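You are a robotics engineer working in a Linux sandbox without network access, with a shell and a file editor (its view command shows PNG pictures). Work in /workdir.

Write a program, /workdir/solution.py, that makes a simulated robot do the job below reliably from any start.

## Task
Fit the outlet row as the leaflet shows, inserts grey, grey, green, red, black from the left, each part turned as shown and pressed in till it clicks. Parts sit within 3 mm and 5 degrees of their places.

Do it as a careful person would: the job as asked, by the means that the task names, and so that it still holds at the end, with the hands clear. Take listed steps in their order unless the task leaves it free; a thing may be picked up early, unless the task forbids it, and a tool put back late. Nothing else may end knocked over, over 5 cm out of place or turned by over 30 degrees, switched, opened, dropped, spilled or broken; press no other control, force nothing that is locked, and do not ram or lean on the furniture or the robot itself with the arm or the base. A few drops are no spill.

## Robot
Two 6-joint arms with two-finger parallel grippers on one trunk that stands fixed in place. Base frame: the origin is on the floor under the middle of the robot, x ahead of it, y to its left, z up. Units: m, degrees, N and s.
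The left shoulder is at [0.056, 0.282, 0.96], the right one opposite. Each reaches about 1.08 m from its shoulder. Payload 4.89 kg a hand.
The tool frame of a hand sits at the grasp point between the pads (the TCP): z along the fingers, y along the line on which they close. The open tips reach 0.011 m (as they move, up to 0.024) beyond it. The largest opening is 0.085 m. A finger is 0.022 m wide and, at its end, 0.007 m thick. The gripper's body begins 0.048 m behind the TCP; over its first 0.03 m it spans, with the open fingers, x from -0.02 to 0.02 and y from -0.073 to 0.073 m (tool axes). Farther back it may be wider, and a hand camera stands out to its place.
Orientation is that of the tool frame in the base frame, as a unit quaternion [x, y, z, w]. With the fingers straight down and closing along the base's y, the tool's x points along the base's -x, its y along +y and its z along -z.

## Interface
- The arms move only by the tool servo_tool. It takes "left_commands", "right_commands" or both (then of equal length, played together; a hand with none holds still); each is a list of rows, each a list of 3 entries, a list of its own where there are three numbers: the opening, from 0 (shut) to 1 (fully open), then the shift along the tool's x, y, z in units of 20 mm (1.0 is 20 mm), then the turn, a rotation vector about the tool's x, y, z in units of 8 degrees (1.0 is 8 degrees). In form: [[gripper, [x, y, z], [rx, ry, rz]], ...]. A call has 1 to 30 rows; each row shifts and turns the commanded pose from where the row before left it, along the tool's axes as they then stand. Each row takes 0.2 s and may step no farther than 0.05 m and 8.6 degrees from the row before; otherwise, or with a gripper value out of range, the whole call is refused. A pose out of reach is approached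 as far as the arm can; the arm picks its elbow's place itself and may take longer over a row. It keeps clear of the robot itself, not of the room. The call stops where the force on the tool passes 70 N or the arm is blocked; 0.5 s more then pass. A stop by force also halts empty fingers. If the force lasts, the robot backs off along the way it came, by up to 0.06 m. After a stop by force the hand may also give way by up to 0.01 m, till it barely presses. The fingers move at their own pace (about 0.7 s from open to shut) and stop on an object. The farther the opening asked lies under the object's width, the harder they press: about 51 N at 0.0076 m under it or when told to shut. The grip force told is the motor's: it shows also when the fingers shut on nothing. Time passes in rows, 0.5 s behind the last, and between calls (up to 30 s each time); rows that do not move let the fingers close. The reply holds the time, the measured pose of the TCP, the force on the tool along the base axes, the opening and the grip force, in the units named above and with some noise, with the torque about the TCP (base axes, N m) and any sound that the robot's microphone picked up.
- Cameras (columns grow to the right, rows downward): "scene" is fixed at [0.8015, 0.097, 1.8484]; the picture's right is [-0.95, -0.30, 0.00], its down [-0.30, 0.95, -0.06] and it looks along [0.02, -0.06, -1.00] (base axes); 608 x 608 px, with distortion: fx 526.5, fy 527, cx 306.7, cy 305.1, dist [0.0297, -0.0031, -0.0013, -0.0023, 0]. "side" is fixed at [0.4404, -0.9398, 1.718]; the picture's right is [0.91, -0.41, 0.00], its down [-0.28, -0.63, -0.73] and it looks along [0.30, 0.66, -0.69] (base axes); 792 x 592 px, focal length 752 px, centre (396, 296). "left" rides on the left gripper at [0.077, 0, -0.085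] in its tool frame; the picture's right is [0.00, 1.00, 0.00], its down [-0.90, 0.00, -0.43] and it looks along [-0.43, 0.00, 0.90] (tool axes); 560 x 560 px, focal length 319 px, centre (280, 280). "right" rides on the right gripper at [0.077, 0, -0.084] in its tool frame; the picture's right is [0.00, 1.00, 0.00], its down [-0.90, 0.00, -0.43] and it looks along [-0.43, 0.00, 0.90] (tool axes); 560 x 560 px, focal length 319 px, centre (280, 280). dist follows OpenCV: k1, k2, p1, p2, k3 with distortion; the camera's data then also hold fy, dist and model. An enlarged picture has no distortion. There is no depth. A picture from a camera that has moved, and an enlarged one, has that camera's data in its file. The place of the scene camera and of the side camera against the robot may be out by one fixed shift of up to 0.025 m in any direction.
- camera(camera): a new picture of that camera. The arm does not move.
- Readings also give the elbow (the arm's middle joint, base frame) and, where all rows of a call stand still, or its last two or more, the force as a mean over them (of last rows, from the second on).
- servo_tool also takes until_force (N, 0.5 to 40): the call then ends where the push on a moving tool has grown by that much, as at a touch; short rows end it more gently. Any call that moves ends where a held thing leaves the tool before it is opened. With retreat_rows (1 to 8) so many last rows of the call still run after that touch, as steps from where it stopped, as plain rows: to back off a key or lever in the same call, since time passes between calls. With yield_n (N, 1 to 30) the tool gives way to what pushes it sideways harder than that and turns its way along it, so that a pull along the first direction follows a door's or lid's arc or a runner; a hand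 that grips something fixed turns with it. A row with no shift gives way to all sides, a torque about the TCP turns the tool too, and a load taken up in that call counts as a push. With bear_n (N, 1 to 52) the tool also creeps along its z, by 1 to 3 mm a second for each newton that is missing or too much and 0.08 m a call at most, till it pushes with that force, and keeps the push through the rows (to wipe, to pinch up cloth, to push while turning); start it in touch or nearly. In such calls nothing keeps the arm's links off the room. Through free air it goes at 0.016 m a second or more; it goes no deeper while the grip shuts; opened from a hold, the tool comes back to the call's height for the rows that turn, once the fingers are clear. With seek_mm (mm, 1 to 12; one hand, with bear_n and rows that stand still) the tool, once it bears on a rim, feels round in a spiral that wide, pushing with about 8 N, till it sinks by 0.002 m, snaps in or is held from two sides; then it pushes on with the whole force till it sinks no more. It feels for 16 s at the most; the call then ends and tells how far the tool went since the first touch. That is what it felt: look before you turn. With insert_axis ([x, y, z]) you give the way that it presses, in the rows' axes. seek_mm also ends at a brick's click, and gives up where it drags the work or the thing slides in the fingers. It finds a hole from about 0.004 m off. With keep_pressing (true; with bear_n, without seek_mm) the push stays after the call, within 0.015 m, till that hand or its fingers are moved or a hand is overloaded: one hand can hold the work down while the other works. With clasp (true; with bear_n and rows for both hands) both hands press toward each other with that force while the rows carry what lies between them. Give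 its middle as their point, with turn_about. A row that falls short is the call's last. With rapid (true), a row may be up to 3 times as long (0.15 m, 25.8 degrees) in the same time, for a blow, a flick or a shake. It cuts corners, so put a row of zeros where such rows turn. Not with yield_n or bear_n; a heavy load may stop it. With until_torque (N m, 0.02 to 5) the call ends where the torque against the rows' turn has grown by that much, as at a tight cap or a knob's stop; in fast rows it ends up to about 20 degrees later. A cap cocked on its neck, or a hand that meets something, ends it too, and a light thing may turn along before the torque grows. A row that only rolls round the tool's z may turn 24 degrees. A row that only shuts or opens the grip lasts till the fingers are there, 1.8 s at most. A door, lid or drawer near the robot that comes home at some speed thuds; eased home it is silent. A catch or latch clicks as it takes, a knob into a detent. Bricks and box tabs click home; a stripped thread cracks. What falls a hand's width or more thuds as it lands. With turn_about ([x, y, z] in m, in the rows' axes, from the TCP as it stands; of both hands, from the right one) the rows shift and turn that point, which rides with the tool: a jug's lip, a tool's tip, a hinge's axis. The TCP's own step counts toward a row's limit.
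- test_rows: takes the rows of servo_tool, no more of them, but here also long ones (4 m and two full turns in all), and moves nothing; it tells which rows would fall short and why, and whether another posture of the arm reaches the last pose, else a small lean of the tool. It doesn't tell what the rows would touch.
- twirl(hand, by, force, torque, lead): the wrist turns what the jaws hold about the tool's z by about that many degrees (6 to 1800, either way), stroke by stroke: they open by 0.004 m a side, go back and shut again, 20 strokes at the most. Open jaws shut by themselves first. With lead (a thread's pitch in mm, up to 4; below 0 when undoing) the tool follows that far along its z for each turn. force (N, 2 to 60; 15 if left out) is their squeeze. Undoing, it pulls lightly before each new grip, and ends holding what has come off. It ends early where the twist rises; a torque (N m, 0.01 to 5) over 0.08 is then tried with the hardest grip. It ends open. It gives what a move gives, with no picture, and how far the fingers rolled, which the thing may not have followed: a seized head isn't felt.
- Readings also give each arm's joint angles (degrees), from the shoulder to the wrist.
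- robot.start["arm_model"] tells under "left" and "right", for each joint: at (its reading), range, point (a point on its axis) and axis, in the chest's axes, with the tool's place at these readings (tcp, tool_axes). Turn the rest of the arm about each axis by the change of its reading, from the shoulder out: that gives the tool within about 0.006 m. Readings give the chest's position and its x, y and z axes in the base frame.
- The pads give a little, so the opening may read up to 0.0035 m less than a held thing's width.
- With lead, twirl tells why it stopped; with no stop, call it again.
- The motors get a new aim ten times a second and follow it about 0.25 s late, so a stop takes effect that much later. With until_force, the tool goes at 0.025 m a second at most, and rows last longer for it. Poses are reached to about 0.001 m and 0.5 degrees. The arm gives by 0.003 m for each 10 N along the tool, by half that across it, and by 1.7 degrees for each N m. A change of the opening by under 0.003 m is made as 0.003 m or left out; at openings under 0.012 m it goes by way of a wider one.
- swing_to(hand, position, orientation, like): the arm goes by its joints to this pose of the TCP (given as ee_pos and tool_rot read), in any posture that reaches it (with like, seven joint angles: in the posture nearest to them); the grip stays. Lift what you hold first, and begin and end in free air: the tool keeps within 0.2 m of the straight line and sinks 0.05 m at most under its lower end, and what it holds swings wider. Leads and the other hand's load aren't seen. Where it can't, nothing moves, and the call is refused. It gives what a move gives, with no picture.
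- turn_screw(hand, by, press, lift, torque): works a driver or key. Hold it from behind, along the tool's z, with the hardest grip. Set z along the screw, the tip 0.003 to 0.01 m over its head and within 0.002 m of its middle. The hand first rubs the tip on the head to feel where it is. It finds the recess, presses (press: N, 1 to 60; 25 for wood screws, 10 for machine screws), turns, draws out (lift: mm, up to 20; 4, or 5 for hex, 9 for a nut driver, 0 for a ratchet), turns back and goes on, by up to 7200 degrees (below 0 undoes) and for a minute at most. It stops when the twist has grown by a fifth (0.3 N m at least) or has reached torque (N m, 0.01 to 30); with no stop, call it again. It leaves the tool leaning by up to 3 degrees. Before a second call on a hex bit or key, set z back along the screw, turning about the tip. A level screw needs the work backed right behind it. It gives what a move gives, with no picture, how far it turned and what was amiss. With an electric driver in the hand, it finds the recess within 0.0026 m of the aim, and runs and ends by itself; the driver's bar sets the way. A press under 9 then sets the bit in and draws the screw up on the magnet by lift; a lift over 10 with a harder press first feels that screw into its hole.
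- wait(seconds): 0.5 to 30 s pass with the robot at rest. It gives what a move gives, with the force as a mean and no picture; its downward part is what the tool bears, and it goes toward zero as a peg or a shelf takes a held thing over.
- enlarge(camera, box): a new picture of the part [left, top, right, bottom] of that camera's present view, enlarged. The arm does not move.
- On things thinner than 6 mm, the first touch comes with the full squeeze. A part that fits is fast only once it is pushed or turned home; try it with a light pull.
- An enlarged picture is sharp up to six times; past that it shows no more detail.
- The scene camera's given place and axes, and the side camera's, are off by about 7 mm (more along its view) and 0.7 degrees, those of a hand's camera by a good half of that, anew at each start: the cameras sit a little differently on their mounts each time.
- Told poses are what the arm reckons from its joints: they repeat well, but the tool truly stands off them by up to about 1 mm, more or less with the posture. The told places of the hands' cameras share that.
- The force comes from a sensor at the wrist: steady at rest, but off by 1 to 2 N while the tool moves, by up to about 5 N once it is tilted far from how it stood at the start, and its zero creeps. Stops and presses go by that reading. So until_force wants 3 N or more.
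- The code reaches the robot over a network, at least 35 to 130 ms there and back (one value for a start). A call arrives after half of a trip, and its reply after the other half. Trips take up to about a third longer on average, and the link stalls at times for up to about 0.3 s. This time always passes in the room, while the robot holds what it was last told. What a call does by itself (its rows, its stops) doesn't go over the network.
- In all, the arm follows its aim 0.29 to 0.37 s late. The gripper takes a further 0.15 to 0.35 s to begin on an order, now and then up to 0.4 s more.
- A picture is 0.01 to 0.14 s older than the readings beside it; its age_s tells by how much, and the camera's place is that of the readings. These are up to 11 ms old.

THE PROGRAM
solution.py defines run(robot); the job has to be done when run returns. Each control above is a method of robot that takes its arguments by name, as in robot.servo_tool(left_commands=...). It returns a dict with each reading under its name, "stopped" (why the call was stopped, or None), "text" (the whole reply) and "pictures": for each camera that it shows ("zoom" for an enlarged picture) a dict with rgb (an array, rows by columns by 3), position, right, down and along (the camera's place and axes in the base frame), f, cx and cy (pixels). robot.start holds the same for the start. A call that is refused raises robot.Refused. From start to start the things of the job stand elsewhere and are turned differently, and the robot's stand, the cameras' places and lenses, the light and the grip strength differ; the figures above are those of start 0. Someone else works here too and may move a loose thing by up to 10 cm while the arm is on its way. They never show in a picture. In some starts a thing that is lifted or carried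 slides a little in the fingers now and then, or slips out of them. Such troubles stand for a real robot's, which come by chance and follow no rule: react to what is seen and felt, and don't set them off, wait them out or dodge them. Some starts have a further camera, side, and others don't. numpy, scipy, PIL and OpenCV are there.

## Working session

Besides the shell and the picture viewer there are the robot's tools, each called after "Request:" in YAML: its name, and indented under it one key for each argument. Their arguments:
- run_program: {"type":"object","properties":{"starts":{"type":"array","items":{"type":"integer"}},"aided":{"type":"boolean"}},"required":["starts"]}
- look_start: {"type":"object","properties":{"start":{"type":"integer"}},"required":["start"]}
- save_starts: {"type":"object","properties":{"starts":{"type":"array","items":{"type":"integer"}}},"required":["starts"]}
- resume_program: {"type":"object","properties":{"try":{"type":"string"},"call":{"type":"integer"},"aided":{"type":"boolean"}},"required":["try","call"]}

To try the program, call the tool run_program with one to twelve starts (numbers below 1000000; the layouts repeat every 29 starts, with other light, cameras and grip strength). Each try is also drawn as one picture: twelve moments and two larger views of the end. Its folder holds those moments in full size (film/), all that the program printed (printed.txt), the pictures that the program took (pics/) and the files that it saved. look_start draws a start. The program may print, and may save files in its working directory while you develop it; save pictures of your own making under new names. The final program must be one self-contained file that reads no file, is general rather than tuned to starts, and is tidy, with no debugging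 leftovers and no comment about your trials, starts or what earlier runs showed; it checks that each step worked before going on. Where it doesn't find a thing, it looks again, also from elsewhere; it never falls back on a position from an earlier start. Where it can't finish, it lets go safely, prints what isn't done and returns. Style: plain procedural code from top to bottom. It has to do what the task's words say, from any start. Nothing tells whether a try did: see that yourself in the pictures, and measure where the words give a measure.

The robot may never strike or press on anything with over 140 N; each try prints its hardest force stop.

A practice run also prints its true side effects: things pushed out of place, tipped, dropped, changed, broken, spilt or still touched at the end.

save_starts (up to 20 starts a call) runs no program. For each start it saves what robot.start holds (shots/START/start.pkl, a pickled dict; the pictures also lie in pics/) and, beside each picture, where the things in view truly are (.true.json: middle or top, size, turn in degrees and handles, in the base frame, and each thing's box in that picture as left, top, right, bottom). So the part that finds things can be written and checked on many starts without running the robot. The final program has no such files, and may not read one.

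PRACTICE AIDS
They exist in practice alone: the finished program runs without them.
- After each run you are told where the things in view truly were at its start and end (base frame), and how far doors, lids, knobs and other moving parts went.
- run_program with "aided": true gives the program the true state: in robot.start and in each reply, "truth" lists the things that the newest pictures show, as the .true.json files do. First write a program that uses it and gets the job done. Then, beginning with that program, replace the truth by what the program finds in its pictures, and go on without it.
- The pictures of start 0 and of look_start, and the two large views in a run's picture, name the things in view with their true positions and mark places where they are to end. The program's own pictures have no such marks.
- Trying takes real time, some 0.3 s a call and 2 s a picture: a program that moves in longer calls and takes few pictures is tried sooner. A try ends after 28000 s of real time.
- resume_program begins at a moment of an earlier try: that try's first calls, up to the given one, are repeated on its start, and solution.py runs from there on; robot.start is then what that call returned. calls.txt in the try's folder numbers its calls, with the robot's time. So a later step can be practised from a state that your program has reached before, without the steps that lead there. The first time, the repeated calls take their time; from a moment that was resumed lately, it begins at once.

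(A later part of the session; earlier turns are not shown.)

```bash
cd /workdir; cat src/b_motion.py src/c_vision.py
```

```text
# ---------------------------------------------------------------- moving

class Trouble(Exception):
    """A step did not go as it should."""


cell = {}


def begin(robot):
    cell.clear()
    cell.update(robot=robot, start=robot.start, reply=robot.start, jaws={}, mount={}, lens={}, panel={}, bench={}, leaflet={},
                to_do=list(STEPS), loose=[], fitted=[], load=None, lost=None, bumps=[], latched=False)
    for hand in SIDE:
        cell["jaws"][hand] = FULL_OPENING
        cell["mount"][hand] = np.eye(4)
        cell["lens"][hand] = inv(tool(hand)) @ told_lens(robot.start["pictures"][hand])


def ask(control, **arguments):
    """Call the robot, and listen whether the part in work snaps in or pops out again."""
    try:
        reply = getattr(cell["robot"], control)(**arguments)
    except cell["robot"].Refused as refusal:
        raise Trouble(f"the robot refused a call: {refusal}")
    for row in reply["text"].split("\n"):
        for sound in re.findall("snap|click|pop", row) if row.startswith("heard") else []:
            cell["latched"] = sound != "pop"
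    return reply


def tool(hand):
    pose = shift(*np.multiply(cell["reply"][hand + "_ee_pos"], 1000))
    pose[:3, :3] = Rotation.from_quat(cell["reply"][hand + "_tool_rot"]).as_matrix()
    return pose


def opening(hand):
    return cell["reply"][hand + "_grip_width"] * 1000


def holding(hand):
    return cell["reply"][hand + "_gripper_force"] > 5 and opening(hand) > 5


def joints_for(hand, pose, angles=None):
    """Joint angles that reach the pose with the elbow still bent and the forearm well above the tool, or None."""
    model = cell["start"]["arm_model"][hand]
    chest = shift(*np.multiply(cell["start"]["chest position"], 1000))
    axes, points = np.array(model["axis"]), np.array(model["point"]) * 1000
    home = shift(*np.multiply(model["tcp"], 1000))
    home[:3, :3] = np.transpose(model["tool_axes"])
    low, high = np.transpose(model["range"])
    angles = np.array(model["at"] if angles is None else angles, float)
    for _ in range(25):
        link, lines, pivots = chest, [], []
        turns = Rotation.from_rotvec(axes * (angles - model["at"])[:, None], degrees=True).as_matrix()
        for axis, point, rotation in zip(axes, points, turns):
            lines.append(link[:3, :3] @ axis)
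            pivots.append(placed(link, point))
            joint = shift(*(point - rotation @ point))
            joint[:3, :3] = rotation
            link = link @ joint
        now = link @ home
        spin = Rotation.from_matrix(pose[:3, :3] @ now[:3, :3].T).as_rotvec()
        error = np.r_[pose[:3, 3] - now[:3, 3], 300 * spin]
        if norm(error) < 0.5:
            sound = angles[3] > 14 and abs(angles[6]) < high[6] - 5 and pivots[4][2] > pose[2, 3] + 95
            return angles if sound else None
        slope = np.hstack([np.cross(lines, now[:3, 3] - np.array(pivots)), 300 * np.array(lines)]).T
        step = np.degrees(slope.T @ np.linalg.solve(slope @ slope.T + 10 * np.eye(6), error))
        angles = np.clip(angles + step * min(1, 25 / np.abs(step).max()), low, high)
    return None


def reachable(hand, *poses):
    return all(joints_for(hand, pose) is not None for pose in poses)


def servo(hand, poses, **options):
    """Play one row for each pose. Tells whether a force that was asked for ended the call."""
    rows = []
    for last, pose in zip([tool(hand)] + poses, poses):
        move, rotation = offset(last, pose)
        rows.append([cell["jaws"][hand] / FULL_OPENING, (move / 20).tolist(), (rotation / 8).tolist()])
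    cell["reply"] = ask("servo_tool", **{hand + "_commands": rows}, **options)
    stop = cell["reply"]["stopped"] or ""
    if "left the tool" in stop:
        if cell["load"]:
            raise slipped()
    elif stop and "as was asked" not in stop and "bear_n" not in options:
        raise Trouble(stop)
    return "as was asked" in stop


def line(start, end, step=40.0):
    """Evenly spaced poses after start up to end; the wrist turns through the base's heading."""
    swing = heading(end @ DOWN) - heading(start @ DOWN)
    lean = Rotation.from_matrix((turn(z=swing) @ start)[:3, :3].T @ end[:3, :3]).as_rotvec(degrees=True)
    way = end[:3, 3] - start[:3, 3]
    count = max(1, int(np.ceil(max(norm(way) / step, (abs(swing) + norm(lean)) / 8))))
    poses = []
    for share in np.arange(1, count + 1) / count:
        pose = turn(z=swing * share) @ start @ turn(*lean * share)
        pose[:3, 3] = start[:3, 3] + way * share
        poses.append(pose)
    return poses


def go(hand, *stations, jaws=None, step=40.0):
    """Move through free air by way of the stations and come to rest at the last."""
    if jaws is not None:
        cell["jaws"][hand] = float(np.clip(jaws, 0, FULL_OPENING))
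    poses = [tool(hand)]
    for station in stations:
        poses += line(poses[-1], station, step)
    poses = poses[1:] + [poses[-1]]
    for first in range(0, len(poses), 30):
        servo(hand, poses[first:first + 30])


def set_jaws(hand, jaws):
    cell["jaws"][hand] = float(np.clip(jaws, 0, FULL_OPENING))
    servo(hand, [tool(hand)] * 3)


def line_up(hand, goal, within=0.8, twisted=0.8):
    """Go to a pose nearby and take out the error that the arm leaves over."""
    go(hand, goal, step=25)
    for _ in range(5):
        move, rotation = offset(tool(hand), goal)
        miss = goal[:3, :3] @ move
        if norm(miss[:2]) < within and abs(miss[2]) < 1.5 and norm(rotation[:2]) < 0.7 and abs(rotation[2]) < twisted:
            return
        go(hand, tool(hand) @ twist(move * (0.7 if norm(move) < 1 else 1), rotation))
    if norm(offset(tool(hand), goal)[0]) > 3:
        raise Trouble("the arm does not get there")


def sink(hand, depth, force=4.0, step=2.0, up=(0, 0, 1)):
    """Move down by the depth, or till the force is met; tells whether it was."""
    end = shift(*np.multiply(up, -depth)) @ tool(hand)
    return servo(hand, line(tool(hand), end, max(step, depth / 29)), until_force=force)


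def rise(hand, height, jaws=None):
    """Go straight up, also out of a push that the arm has given way to."""
    goal = tool(hand)[2, 3] + height
    for _ in range(3):
        if goal - tool(hand)[2, 3] > 3:
            go(hand, shift(z=goal - tool(hand)[2, 3]) @ tool(hand), jaws=jaws, step=25)


def park_pose(hand):
    return shift(520, SIDE[hand] * 430, 1000) @ DOWN


# ---------------------------------------------------------------- seeing

def told_lens(picture):
    pose = shift(*np.multiply(picture["position"], 1000))
    axes = np.transpose([picture["right"], picture["down"], picture["along"]])
    pose[:3, :3] = Rotation.from_matrix(axes).as_matrix()
    return pose


def view_of(picture, hand):
    told = told_lens(picture)
    view = dict(told=told, pose=told @ cell["mount"][hand], f=picture["f"],
                centre=np.array([picture["cx"], picture["cy"]]) - 0.5,
                image=cv2.GaussianBlur(picture["rgb"].astype(np.float32), (0, 0), 0.8),
                hidden=np.zeros(picture["rgb"].shape[:2], np.uint8))
    for piece in hand_blocks(opening(hand)):
        hide(view, placed(tool(hand), piece))
    return view


def look(hand):
    return view_of(ask("camera", camera=hand)["pictures"][hand], hand)


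def look_closely(hand, points):
    """An enlarged picture that holds the points."""
    first = cell["start"]["pictures"][hand]
    wide = dict(pose=tool(hand) @ cell["lens"][hand] @ cell["mount"][hand],
                f=first["f"], centre=np.array([first["cx"], first["cy"]]))
    pixels, size = project(wide, points)[0], first["rgb"].shape[0]
    half = np.clip(np.ptp(pixels, axis=0).max() / 2 + 12, size / 12, size / 2)
    middle = np.clip((pixels.min(0) + pixels.max(0)) / 2, half, size - half)
    box = [int(round(v)) for v in np.r_[middle - half, middle + half]]
    return view_of(ask("enlarge", camera=hand, box=box)["pictures"]["zoom"], hand)


def project(view, points):
    local = placed(inv(view["pose"]), points)
    depth = np.maximum(local[..., 2], 1.0)
    return local[..., :2] / depth[..., None] * view["f"] + view["centre"], depth


def hide(view, corners):
    """Mark what a convex body covers in the picture."""
    hull = cv2.convexHull(np.clip(project(view, corners)[0], -20000, 20000).astype(np.int32))
    cv2.fillConvexPoly(view["hidden"], hull, 1)
    cv2.polylines(view["hidden"], [hull], True, 1, 7)


def sample(image, pixels, border=0):
    pixels = np.atleast_3d(pixels.astype(np.float32)) if pixels.ndim > 2 else pixels.astype(np.float32)[None]
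    return cv2.remap(image, pixels, None, cv2.INTER_LINEAR, borderValue=border)


def in_sight(view, points):
    return sample(view["hidden"], project(view, points)[0], 1)[0] == 0


def trace(view, edges, pose, reach):
    """Look for each edge sample within the reach. Gives the samples' places, for each the normal of the plane
    through the lens and the edge found and its gap from that plane, and which were in sight and which found."""
    points = placed(pose, edges[:, :3])
    outward = edges[:, 3:5] @ pose[:3, :2].T
    wall_shows = ((view["pose"][:3, 3] - points) * outward).sum(1) * edges[:, 6] > 0
    points = points - np.outer(wall_shows * np.abs(edges[:, 6]), pose[:3, 2])
    pixels, depth = project(view, points)
    along = project(view, points + 0.1 * tangents(edges) @ pose[:3, :3].T)[0] - pixels
    along /= norm(along, axis=1)[:, None] + 1e-9
    across = along[:, ::-1] * [1, -1]
    across[((project(view, points + 0.1 * outward)[0] - pixels) * across).sum(1) < 0] *= -1
    span = max(2, int(round(reach * view["f"] / np.median(depth))))
    steps = np.arange(-span - 2, span + 3)
    strip = pixels[:, None] + across[:, None] * steps[:, None]
    profile = sum(sample(view["image"], strip + side * along[:, None]) for side in (-1.5, 0, 1.5)) / 3
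    change = (profile[:, 2:] - profile[:, :-2]) / 2
    strength = np.where(edges[:, 5:6] * change.sum(2) < 0, 0, norm(change, axis=2))
    middle, before, after = strength[:, 1:-1], strength[:, :-2], strength[:, 2:]
    peaks = np.where((middle >= before) & (middle >= after), middle, 0)
    best = np.arange(len(edges)), (peaks * np.exp(-(steps[2:-2] / span) ** 2)).argmax(1)
    bend = np.minimum(before[best] + after[best] - 2 * middle[best], -1e-6)
    found_at = pixels + across * (steps[2:-2][best[1]] + (before[best] - after[best]) / (2 * bend))[:, None]
    rays = np.c_[(found_at - view["centre"]) / view["f"], np.ones(len(edges))]
    planes = np.cross(rays, np.c_[along, np.zeros(len(edges))]) @ view["pose"][:3, :3].T
    planes /= norm(planes, axis=1)[:, None] + 1e-9
    seen = ~sample(view["hidden"], strip, 1).any(1)
    gaps = ((points - view["pose"][:3, 3]) * planes).sum(1)
    return points, planes, gaps, seen, seen & (peaks[best] > 2.5 + 0.012 * profile.mean((1, 2)))


def grain(view, pose):
    """The distance from an edge that still counts as lying on it."""
    return 0.25 + 0.6 * norm(pose[:3, 3] - view["pose"][:3, 3]) / view["f"]


def support(view, edges, pose, slack=1.0):
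    """The share of the edge samples in sight that the picture bears out, in the worse of the two directions."""
    near = slack * grain(view, pose)
    gaps, seen, found = trace(view, edges, pose, 1.5 * near)[2:]
    on_edge = found & (np.abs(gaps) < near)
    lengthwise = np.abs(edges[:, 3]) < np.abs(edges[:, 4])
    return min(on_edge[group].sum() / max(seen[group].sum(), 0.4 * min(group.sum(), 60), 1)
               for group in (lengthwise, ~lengthwise))


# How far a fit may leave its first guess: in x, y, z, and turning about them.
LYING = (10, 10, 0.05, 0.01, 0.01, 10)
LEVEL = (10, 10, 10, 0.01, 0.01, 10)
FREE = (10, 10, 10, 5, 5, 10)


def fit(view, edges, guess, freedom, reach=3.0, *more):
    """The pose near the guess at which the edges lie on those in the picture; more pairs of view and edges may follow."""
    pose, near = guess, grain(view, guess)
    stiffness = 1 / np.square(freedom)
    for span in np.geomspace(max(reach, near), near, 6):
        traces = [trace(*pair, pose, span) for pair in ((view, edges), *more)]
        points, planes, gaps, _, found = map(np.concatenate, zip(*traces))
        points, planes, gaps = points[found], planes[found], gaps[found]
        slope = np.c_[planes, np.radians(np.cross(points - pose[:3, 3], planes))]
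        slope = np.c_[slope[:, :3] @ pose[:3, :3], slope[:, 3:] @ pose[:3, :3]]
        drift, step = np.r_[offset(guess, pose)], np.zeros(6)
        for scale in span * np.array([1, 0.5, 0.25, 0.2, 0.2]):
            weight = 1 / (scale ** 2 + (gaps + slope @ step) ** 2)
            step = -np.linalg.solve(slope.T @ (slope * weight[:, None]) + np.diag(stiffness),
                                    slope.T @ (weight * gaps) + stiffness * drift)
        pose = pose @ twist(step[:3], step[3:])
    return pose


def best_fit(view, edges, guesses, freedom, reach):
    return max((fit(view, edges, guess, freedom, reach) for guess in guesses), key=lambda pose: support(view, edges, pose))


def edge_field(view, pixels, blur):
    """On a grid of pixels: the edges, as vectors at twice their normals' angles, and where the picture is hidden."""
    flat = np.log(sample(cv2.GaussianBlur(view["image"], (0, 0), blur), pixels) + 25)
    dx, dy = cv2.Sobel(flat, -1, 1, 0, scale=1 / 8), cv2.Sobel(flat, -1, 0, 1, scale=1 / 8)
    field = np.dstack([(dx * dx - dy * dy).sum(2), 2 * (dx * dy).sum(2)])
    field /= norm(field, axis=2, keepdims=True) + 0.003
    hidden = cv2.dilate(sample(view["hidden"], pixels, 1), np.ones((3, 3))) > 0
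    field[hidden] = 0
    return field, hidden


def propose(view, edges, floor, span, yaws, count, grid=1.5):
    """Scores and likely poses of a flat outline whose part lies on the floor, within the span round its origin."""
    steps = np.arange(-span, span + grid, grid)
    xs, ys = np.meshgrid(steps, steps)
    pixels = project(view, placed(floor, np.dstack([xs, ys, np.full_like(xs, edges[0, 2])])))[0]
    blur = 0.4 * grid * view["f"] / (view["pose"][2, 3] - floor[2, 3])
    field = cv2.split(cv2.GaussianBlur(edge_field(view, pixels, blur)[0], (0, 0), 0.7))
    radius = int(norm(edges[:, :2], axis=1).max() / grid) + 2
    scores = []
    for yaw in yaws:
        cells = np.round(placed(turn(z=yaw), edges[:, :3])[:, 1::-1] / grid).astype(int) + radius
        doubled = 2 * (np.arctan2(edges[:, 4], edges[:, 3]) + np.radians(yaw))
        score = 0
        for layer, weights in zip(field, (np.cos(doubled), np.sin(doubled))):
            kernel = np.zeros((2 * radius + 1,) * 2, np.float32)
            np.add.at(kernel, tuple(cells.T), weights / len(edges))
            score = score + cv2.filter2D(layer, -1, kernel, borderType=cv2.BORDER_CONSTANT)
        scores.append(score)
    best, which = np.max(scores, 0), np.argmax(scores, 0)
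    poses = []
    for _ in range(count):
        row, column = np.unravel_index(best.argmax(), best.shape)
        poses.append((best[row, column], floor @ shift(steps[column], steps[row]) @ turn(z=yaws[which[row, column]])))
        cv2.circle(best, (int(column), int(row)), max(3, min(radius // 2, 20)), -1, -1)
    return poses
```

```bash
cd /workdir; cat src/d_find.py
```

```text
# ---------------------------------------------------------------- finding the panel

def lens_on(point, distance, yaw, lean):
    """The tool pose from which the hand's camera looks at the point."""
    return shift(*point) @ turn(z=yaw) @ turn(y=-lean) @ DOWN @ shift(*-(LENS + LENS_AXIS * distance))


def solve_mount(sightings, floor=None):
    """How the camera sits on its hand, and where the level panel is, from several looks at it."""
    probes = block((-120, 120), (-55, 55), (PANEL_TOP,))
    first = sightings[0][1]

    def unpack(x):
        x_y = first[:2, 3] + x[6:8]
        height = first[2, 3] + x[8] if floor is None else floor
        return twist(x[:3], x[3:6]), shift(*x_y, height) @ turn(z=heading(first) + x[9])

    def misfit(x):
        mount, panel = unpack(x)
        gaps = [placed(view["told"] @ mount @ inv(view["pose"]) @ seen, probes) - placed(panel, probes)
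                for view, seen in sightings]
        return np.r_[np.ravel(gaps), x[:3] * 0.1, x[3:6]]

    answer = least_squares(misfit, np.zeros(10), loss="soft_l1", f_scale=0.5)
    return *unpack(answer.x), np.sqrt(np.mean(answer.fun[:-6] ** 2))


def spot_panel(hand):
    """A first idea of the panel's pose, from high above the bench."""
    for x, y in ((740, 90), (700, 30), (780, 140)):
        go(hand, shift(x, SIDE[hand] * y, 1000) @ DOWN)
        view = look(hand)
        guesses = [propose(view, OUTLINE["panel"], shift(x + 80, 0, floor), 330, np.arange(-110, -69, 2), 1, 3)[0]
                   for floor in range(700, 781, 20)]
        panel = fit(view, OUTLINE["panel"], max(guesses, key=lambda guess: guess[0])[1], LEVEL, 8)
        if support(view, OUTLINE["panel"], panel) > 0.45:
            return panel
    raise Trouble("the panel was not found")


def measure_panel(hand):
    """Calibrate the hand's camera on the panel, and feel how high the panel's end is."""
    panel, side = spot_panel(hand), -SIDE[hand]
    sightings = []
    for yaw, lean in ((70, 10), (0, 25), (-70, 10), (0, 0), (35, 15), (-35, 15)):
        pose = lens_on(placed(panel, (side * 100, 0, PANEL_TOP)), 250, yaw, lean)
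        if len(sightings) == 4 or not reachable(hand, pose):
            continue
        go(hand, pose)
        view = look_closely(hand, placed(panel, block((side * -20, side * 205), (-55, 55), (PANEL_TOP,))))
        seen = propose(view, OUTLINE["panel"], shift(*panel[:3, 3]), 240, [heading(panel)], 1)[0][1]
        seen = fit(view, OUTLINE["panel"], fit(view, OUTLINE["panel"], seen, LEVEL, 6), FREE, 1.5)
        if support(view, OUTLINE["panel"], seen) > 0.45 and apart(seen, panel) < 20:
            sightings.append((view, seen))
    if len(sightings) < 3:
        raise Trouble("the panel could not be measured")
    panel = solve_mount(sightings)[1]
    above = shift(*placed(panel, (side * 190, 0, PANEL_TOP + tip(0) + 10))) @ DOWN
    go(hand, shift(z=30) @ above, above, jaws=0)
    if not sink(hand, 20, step=1):
        raise Trouble("the panel is not where it was seen")
    floor = tool(hand)[2, 3] - tip(0) - PANEL_TOP
    rise(hand, 50, jaws=FULL_OPENING)
    cell["mount"][hand], cell["panel"][hand], _ = solve_mount(sightings, floor)


LEAFLET = shift(y=195) @ turn(x=59)


def measure_leaflet(hand):
    """See how far the leaflet that stands behind the work reaches out on this hand's side."""
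    go(hand, shift(780, SIDE[hand] * 205, 1000) @ DOWN)
    view, face, widths = look(hand), cell["panel"][hand] @ LEAFLET, np.arange(105, 306, 5)
    strips = [block(-SIDE[hand] * (width + np.arange(-4, 5, 2)), range(10, 130, 5), (0,)) for width in widths]
    whiteness = np.array([colour_at(view, placed(face, strip))[2] for strip in strips])
    fall = np.nan_to_num(whiteness[:-2] / whiteness[2:])
    cell["leaflet"][hand] = widths[fall.argmax() + 2] if fall.max() > 1.25 else widths[-1]
    note("leaflet", hand, cell["leaflet"][hand], round(fall.max(), 2), round(np.sort(fall)[-4], 2))


# ---------------------------------------------------------------- finding the parts

TOP = {"box": np.vstack([rectangle(63, 63, 44, 0), rectangle(40, 40, 44, 0)]),
       "insert": rectangle(24, 36, 36.6, 0), "jack": both(rectangle, 8, 0.5, 16.2, 0, y=6.5),
       "frame": both(rectangle, 340, 1, 12.4, 0, y=34.5), "cover": rectangle(47, 47, 13.3, 0)}
HUES = {"box": ["orange"], "insert": ["red", "green", "dark"], "jack": ["blue"], "frame": ["dark"], "cover": ["white"]}
YAWS = {"box": np.arange(0, 90, 5), "insert": np.arange(0, 90, 5), "jack": np.arange(0, 180, 10),
        "frame": np.arange(-120, -59, 2), "cover": np.arange(0, 90, 5)}


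def colour_at(view, points):
    seen = points[in_sight(view, points)]
    return np.median(sample(view["image"], project(view, seen)[0])[0], axis=0) + 8 if len(seen) else np.full(3, np.nan)


def hues(colours):
    """Names for colours that are given as shares of the bench's."""
    red, green, blue = np.moveaxis(np.log(colours), -1, 0)
    return np.select([(red - green > 0.4) & (blue - green > -0.05), red - blue > 0.3, (blue - red > 0.65) & (blue - green > 0.35),
                      green - red > 0.45, (blue - red > 0.1) & (green > 0.1), blue - red > 0.1],
                     ["red", "orange", "blue", "green", "white", "dark"], "bench")


def gap_to(part, points):
    """How far the points are from the block that holds the part; below 0 inside it."""
    size = np.array(SIZE[part["kind"]])
    beyond = np.abs(placed(inv(part["pose"]), points) - (0, 0, size[2] / 2)) - size / 2
    return norm(np.maximum(beyond, 0), axis=-1) + np.minimum(beyond.max(-1), 0)


def overlap(a, b):
    return any(gap_to(one, placed(other["pose"], OUTLINE[other["kind"]][:, :3] * (0.8, 0.8, 0.3))).min() < 0
               for one, other in ((a, b), (b, a)))


def as_in_leaflet(pose, hand):
    """Of the two headings at which a part looks the same, the one that needs less turning, clockwise by choice."""
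    relative = heading(inv(cell["panel"][hand]) @ pose)
    return pose if -40.5 <= relative < 139.5 else pose @ turn(z=180)


def inspect(hand, kind, guess, colours=None):
    """Look closely at what may be a part: gives its colour and exact pose, or None."""
    view = look_closely(hand, corners_of({"kind": kind, "pose": guess}))
    shade(view, hand, guess)
    choices = []
    for quarter in (0,) if kind in ("box", "frame") else (0, 90):
        starts = [guess @ shift(x, y) @ turn(z=quarter) for x, y in itertools.product((0, 5, -5), repeat=2)]
        rough = best_fit(view, OUTLINE[kind], starts, LYING, 4)
        for colour in colours or MARKS[kind]:
            part = {"kind": kind, "colour": colour}
            pose = fit(view, edges_of(part), rough, LYING, 1)
            scores = [support(view, edges, pose, 1.5) for edges in (OUTLINE[kind], MARKS[kind][colour])]
            if kind == "cover":
                scores.append(1 - support(view, moved(HOLLOW, z=SIZE[kind][2]), pose, 1.5))
            choices.append((scores, {**part, "pose": as_in_leaflet(pose, hand)}))
    scores, part = max(choices, key=lambda choice: sum(choice[0]))
    note("inspect", hand, kind, part["colour"], fmt(part["pose"]), np.round(scores, 2), np.round(sorted(sum(c[0]) for c in choices)[::-1][1:2], 2))
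    return part if min(scores) > 0.5 else None


def plate(panel):
    """The corners of the blocks that make up the panel's top."""
    return [placed(panel @ shift(x, y), block((-width / 2, width / 2), (-depth / 2, depth / 2), (39, PANEL_TOP)))
            for x, y, width, depth in ([(0, 0, 410, 110)] if cell["fitted"] else STRIPS)]


def shade(view, hand, pose):
    """Mark what the panel hides of a part that lies on the bench."""
    panel = cell["panel"][hand]
    if pose[2, 3] < panel[2, 3] + 5:
        for corners in plate(panel):
            hide(view, corners)


def forget(part):
    cell["loose"] = [other for other in cell["loose"] if other is not part]


def remember(part):
    cell["loose"] = [other for other in cell["loose"] if not overlap(part, other)] + [part]


def still_there(view, part):
    edges = OUTLINE[part["kind"]]
    return 1 if tipped(part) else support(view, edges, fit(view, edges, part["pose"], LYING, 2.5), 1.3)


def scan(hand):
    """Add the parts that the hand's camera sees from where it is to the map of loose parts."""
    view, panel = look(hand), cell["panel"][hand]
    bench = cell["bench"][hand] = colour_at(view, placed(panel, block(range(-450, 451, 10), range(-160, 171, 10), (0,))))
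    shade(view, hand, panel)
    for kind in SIZE:
        if kind not in [step[0] for step in cell["to_do"]]:
            continue
        floor = shift(*view["pose"][:2, 3] + view["pose"][:2, 2] * 200, panel[2, 3])
        for score, pose in propose(view, OUTLINE[kind], floor, 280, YAWS[kind], 1 if kind == "frame" else 10):
            if score < 0.25 or placed(inv(panel), pose[:3, 3])[1] > 260:
                continue
            pose = fit(view, OUTLINE[kind], pose, LYING, 10 if kind == "cover" else 3)
            hue = str(hues(colour_at(view, placed(pose, TOP[kind][:, :3])) / bench))
            score = support(view, OUTLINE[kind], pose, 1.3)
            if hue not in HUES[kind] or score < (0.7 if kind == "frame" else 0.4):
                continue
            if any(still_there(view, part) > score - 0.1 for part in cell["loose"] if overlap(part, {"kind": kind, "pose": pose})):
                continue
            colours = {"red": ["red"], "green": ["green"], "dark": ["grey", "black"]}[hue] if kind == "insert" else None
            part = inspect(hand, kind, pose, colours)
            if part:
                remember(part)


def survey(hand, spots):
    for x, y, z in spots:
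        go(hand, shift(x, SIDE[hand] * y, z) @ DOWN, jaws=FULL_OPENING)
        scan(hand)


SURVEY = [(760, 60, 1000), (760, 300, 980), (880, 330, 980)]
SECOND_SURVEY = [(840, 110, 930), (700, 170, 940), (720, 420, 960), (850, 470, 960), (870, 230, 930)]


def missing():
    """The kinds and colours of which fewer parts are known than are still to be fitted."""
    known = Counter((part["kind"], part["colour"]) for part in cell["loose"])
    return Counter(step[:2] for step in cell["to_do"]) - known


def hand_at_work():
    return max(SIDE, key=lambda hand: apart(tool(hand), park_pose(hand)))


def search(wanted, near):
    """Look for the wanted kinds of part from ever more places, the nearest to the given pose first."""
    spots = [(hand, spot) for spots in (SURVEY, SECOND_SURVEY)
             for hand in sorted(SIDE, key=lambda hand: -SIDE[hand] * near[1, 3])
             for spot in sorted(spots, key=lambda spot: apart(shift(spot[0] - 50, SIDE[hand] * spot[1]), near))]
    for hand, spot in spots:
        if not any(missing()[name] for name in wanted):
            return
        call_up(hand)
        rise(hand, spot[2] - tool(hand)[2, 3])
        survey(hand, [spot])


def lost(part, why):
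    """The trouble to raise when it is no longer known just where a part is."""
    forget(part)
    cell["lost"] = part
    return Trouble(why)


def slipped():
    load, cell["load"] = cell["load"], None
    part = {**load["part"], "pose": tool(load["hand"]) @ load["held"]}
    return lost(part, f"the {part['kind']} slipped out of the fingers")


def look_round(hand, middle, span, count):
    """Pictures of what lies within the span round a point, from as many sides as asked if the arm can."""
    views = []
    for yaw, lean in [(130, 5), (-130, 5)] * (count > 3) + [(-60, 10), (60, 10), (0, 0), (0, 20), (40, 25), (-40, 25)]:
        station = lens_on(middle, 250, yaw, lean)
        if len(views) < count and reachable(hand, station) and clearance(hand, station, FULL_OPENING, None) > 25:
            call_up(hand)
            rise(hand, station[2, 3] - tool(hand)[2, 3])
            go(hand, station, jaws=FULL_OPENING)
            views.append(look_closely(hand, middle + block((-span, span), (-span, span), (0,))))
    return views


def blobs(views, bench, kind, middle, span):
    """Points round the middle at which every view shows a patch of this kind of part's colour, the likeliest first."""
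    known, radius = cell["loose"] + cell["fitted"], min(SIZE[kind][:2]) / 2
    steps, panel = np.arange(-span, span + 1, 4), cell["panel"]["left"]
    points = block(middle[0] + steps, middle[1] + steps, panel[2, 3] + np.arange(8, 100, 8))
    score = np.where(placed(inv(panel), points)[:, 1] > -195, 1.0, 0)
    for view in views:
        explained = {**view, "hidden": np.zeros_like(view["hidden"])}
        for part in known:
            hide(explained, corners_of(part))
        for corners in plate(panel):
            hide(explained, corners)
        hide(explained, placed(panel @ LEAFLET, block((-cell["leaflet"]["left"], cell["leaflet"]["right"]), (0, 150), (0,))))
        tinted = np.isin(hues((view["image"] + 8) / bench), HUES[kind] + ["white"] * (kind == "insert"))
        tinted = np.where(view["hidden"], 0.2, tinted * np.where(explained["hidden"], 0.4, 1)).astype(np.float32)
        size = radius * view["f"] / norm(middle - view["pose"][:3, 3])
        patches = np.maximum(cv2.GaussianBlur(tinted, (0, 0), 0.6 * size) - 0.8 * cv2.GaussianBlur(tinted, (0, 0), 1.8 * size), 0.02)
        score *= sample(patches, project(view, points)[0].reshape(len(steps), -1, 2), 0.1).ravel()
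    for part in known:
        score[gap_to(part, points) < -3 - 10 * (part["kind"] != "frame")] = 0
    for _ in range(10):
        point = points[score.argmax()]
        if score.max() > 0.06 ** len(views):
            yield point
        score[norm((points - point) * (1, 1, 0.7), axis=1) < max(radius, 12)] = 0


def attitudes(kind):
    """Rotations that cover the ways in which a part may lie."""
    if kind == "frame":
        angles = block(np.arange(-110, -69, 2.5), (-3, 0, 3), np.arange(-80, 81, 10))
        return Rotation.from_euler("ZYX", angles, degrees=True).as_matrix()
    angles = [(way, tilt, spin) for tilt in range(0, 181, 15) for spin in range(0, 180 if kind == "jack" else 90, 15)
              for way in np.linspace(0, 360, int(23 * np.sin(np.radians(tilt))) + 1, endpoint=False)]
    return Rotation.from_euler("ZYZ", angles, degrees=True).as_matrix()


def lookalikes(kind, pose):
    """Poses that are easily taken for this one."""
    if kind == "frame":
        return [pose @ shift(x) for x in SLOT_X]
    centre = shift(z=SIZE[kind][2] / 2)
    flips = Rotation.create_group("O").as_rotvec(degrees=True) if kind == "jack" else [(0, 0, 0), (180, 0, 0)]
    return [pose @ centre @ turn(*flip) @ inv(centre) for flip in flips]


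def guess_poses(views, kind, point):
    """Rough poses of a part whose middle is near the point, from trying every attitude against the views' edges."""
    turns, grid = attitudes(kind), 0.5 if kind == "jack" else 1.25
    centre, keep = np.array([0, 0, SIZE[kind][2] / 2]), slice(None, None, 1 + len(WIRE[kind]) // 140)
    spots = point + np.einsum("rij,nj->rni", turns, WIRE[kind][keep, :3] - centre)
    ahead = spots + np.einsum("rij,nj->rni", turns, tangents(WIRE[kind][keep]))
    moves = point + 2.4 * grid * block(range(-6, 7), range(-6, 7), range(-7, 8))
    radius = int(0.7 * norm(SIZE[kind]) / grid) + 24
    cells = np.mgrid[-radius:radius + 1, -radius:radius + 1][::-1].transpose(1, 2, 0)
    nudges = block(range(-20, 21, 2), range(-20, 21, 2), (0,))[:, :2].astype(int) @ (1, 2 * radius + 1)
    total = 0
    for view in views:
        origin, depth = project(view, point)
        scale = grid * view["f"] / depth
        field, hidden = edge_field(view, origin + cells * scale, 0.4 * scale)
        layers = [cv2.dilate(field @ (np.cos(angle), np.sin(angle)), np.ones((3, 3))) for angle in np.arange(12) * np.pi / 6]
        layers = np.array([(cv2.GaussianBlur(layer ** 3, (0, 0), 1.2) - 0.25) * ~hidden for layer in layers], np.float32)
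        pixels = project(view, spots)[0]
        along = project(view, ahead)[0] - pixels
        layer = np.round(np.arctan2(along[..., 0], -along[..., 1]) * 12 / np.pi).astype(int) % 12
        column, row = np.moveaxis(np.clip(np.round((pixels - origin) / scale).astype(int), 20 - radius, radius - 20) + radius, -1, 0)
        index = np.ravel_multi_index((layer, row, column), layers.shape)
        shown = facing(kind, (view["pose"][:3, 3] - point) @ turns + centre)[:, keep]
        shown &= norm(along, axis=2) * grid > 0.4 * scale
        scores = np.array([layers.ravel()[np.unique(one[seen])[:, None] + nudges].sum(0) for one, seen in zip(index, shown)])
        across, down = np.clip(np.round((project(view, moves)[0] - origin) / scale / 2).astype(int) + 10, 0, 20).T
        total = total + scores[:, across * 21 + down]
    poses = []
    for best in np.argsort(-total.max(1))[:16]:
        poses.append(shift(*moves[total[best].argmax()]))
        poses[-1][:3, :3] = turns[best]
    return [pose @ shift(*-centre) for pose in poses]


def wire_in(view, kind, pose):
    """The edge samples of a part that the view should show, thinned out where they fall on one another."""
    edges = WIRE[kind][facing(kind, placed(inv(pose), view["pose"][:3, 3]))]
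    pixels, depth = project(view, placed(pose, edges[:, :3]))
    return edges[np.unique(np.round(pixels * depth.mean() / view["f"] / 2.5), axis=0, return_index=True)[1]]


def settle(views, kind, pose):
    """Fit a part's edges all round to the views. Gives by how many the edges borne out lead, their share, and the pose."""
    for reach in (SIZE[kind][1] / 14, 1.0):
        pairs = [(view, wire_in(view, kind, pose)) for view in views]
        pose = fit(*pairs[0], pose, (10,) * 6, reach, *pairs[1:])
    hits = count = 0
    for view, edges in pairs:
        gaps, seen, found = trace(view, edges, pose, 2 * grain(view, pose))[2:]
        hits, count = hits + (found & (np.abs(gaps) < 1.3 * grain(view, pose))).sum(), count + seen.sum()
    return hits - 0.45 * count, hits / max(count, 0.6 * sum(len(edges) for _, edges in pairs)), pose


def has_room(kind, pose):
    """Whether a part can be at the pose without being in the bench, in the panel or in another part."""
    panel, middle = cell["panel"]["left"], middle_of(kind, pose)
    core = middle + 0.8 * (placed(pose, WIRE[kind][:, :3]) - middle)
    x, y, z = placed(inv(panel), core).T
    in_plate = [(abs(x - a) < width / 2 - 2) & (abs(y - b) < depth / 2 - 2) & (abs(z - 45) < 5) for a, b, width, depth in STRIPS]
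    others = [part for part in cell["loose"] + cell["fitted"] if part["kind"] == kind]
    return (lowest(kind, pose) > panel[2, 3] - 4 and not np.any(in_plate)
            and all(norm(middle - middle_of(kind, part["pose"])) > 0.7 * min(SIZE[kind]) for part in others))


def place_in_space(hand, kind, middle, span, count):
    """The pose of a part not yet known that lies within the span round the middle, any way up, or None."""
    views = look_round(hand, middle, max(span, SIZE[kind][0] / 2 + 15), count)
    best = 0, 0, None
    for point in blobs(views, cell["bench"][hand], kind, middle, span) if span else [middle]:
        if best[1] < 0.7 and len(views) > 1:
            fits = [settle(views, kind, guess) for guess in guess_poses(views, kind, point)]
            fits += [settle(views, kind, guess) for guess in lookalikes(kind, max(fits, key=lambda one: one[0])[2])]
            fits = [one for one in fits if has_room(kind, one[2])]
            best = max([best] + fits, key=lambda one: one[0])
            note("blob", vec(point), [(round(one[0]), round(float(one[1]), 2), round(slant(one[2]))) for one in sorted(fits, key=lambda one: -one[0])[:5]])
    note("placed", kind, best[2] is not None and (vec(middle_of(kind, best[2])), round(slant(best[2])), round(lowest(kind, best[2]), 1)))
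    return best[2] if best[1] > (0.55 if span else 0.62) else None


def track_down(part):
    """Find a lost part again. It may have been moved on the bench, or have fallen and lie any way up."""
    kind, name, panel = part["kind"], (part["kind"], part["colour"]), cell["panel"]["left"]
    middle = np.r_[middle_of(kind, part["pose"])[:2], panel[2, 3] + 30]
    for spot in [middle] + [middle + turn(z=way)[:3, 0] * 130 for way in range(0, 360, 60)]:
        if missing()[name] and abs(placed(inv(panel), spot)[1]) < 200:
            hand = hand_at_work() if abs(spot[1]) < 100 else hand_for(shift(*spot))
            pose = place_in_space(hand, kind, spot, 120, 3)
            if pose is not None:
                pose = place_in_space(hand, kind, middle_of(kind, pose), 0, 5)
            if pose is not None:
                sunk = panel[2, 3] - lowest(kind, pose)
                pose = shift(z=sunk if sunk > -1.5 else 0) @ pose
                found = {**part, "pose": pose}
                found = found if tipped(found) else inspect(hand, kind, pose, [part["colour"]])
                cell["loose"] += [found] if found else []
            scan(hand)
    search([name], shift(*middle))
    if missing()[name]:
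        raise Trouble(f"the {kind} was not found again")
    cell["lost"] = None
```

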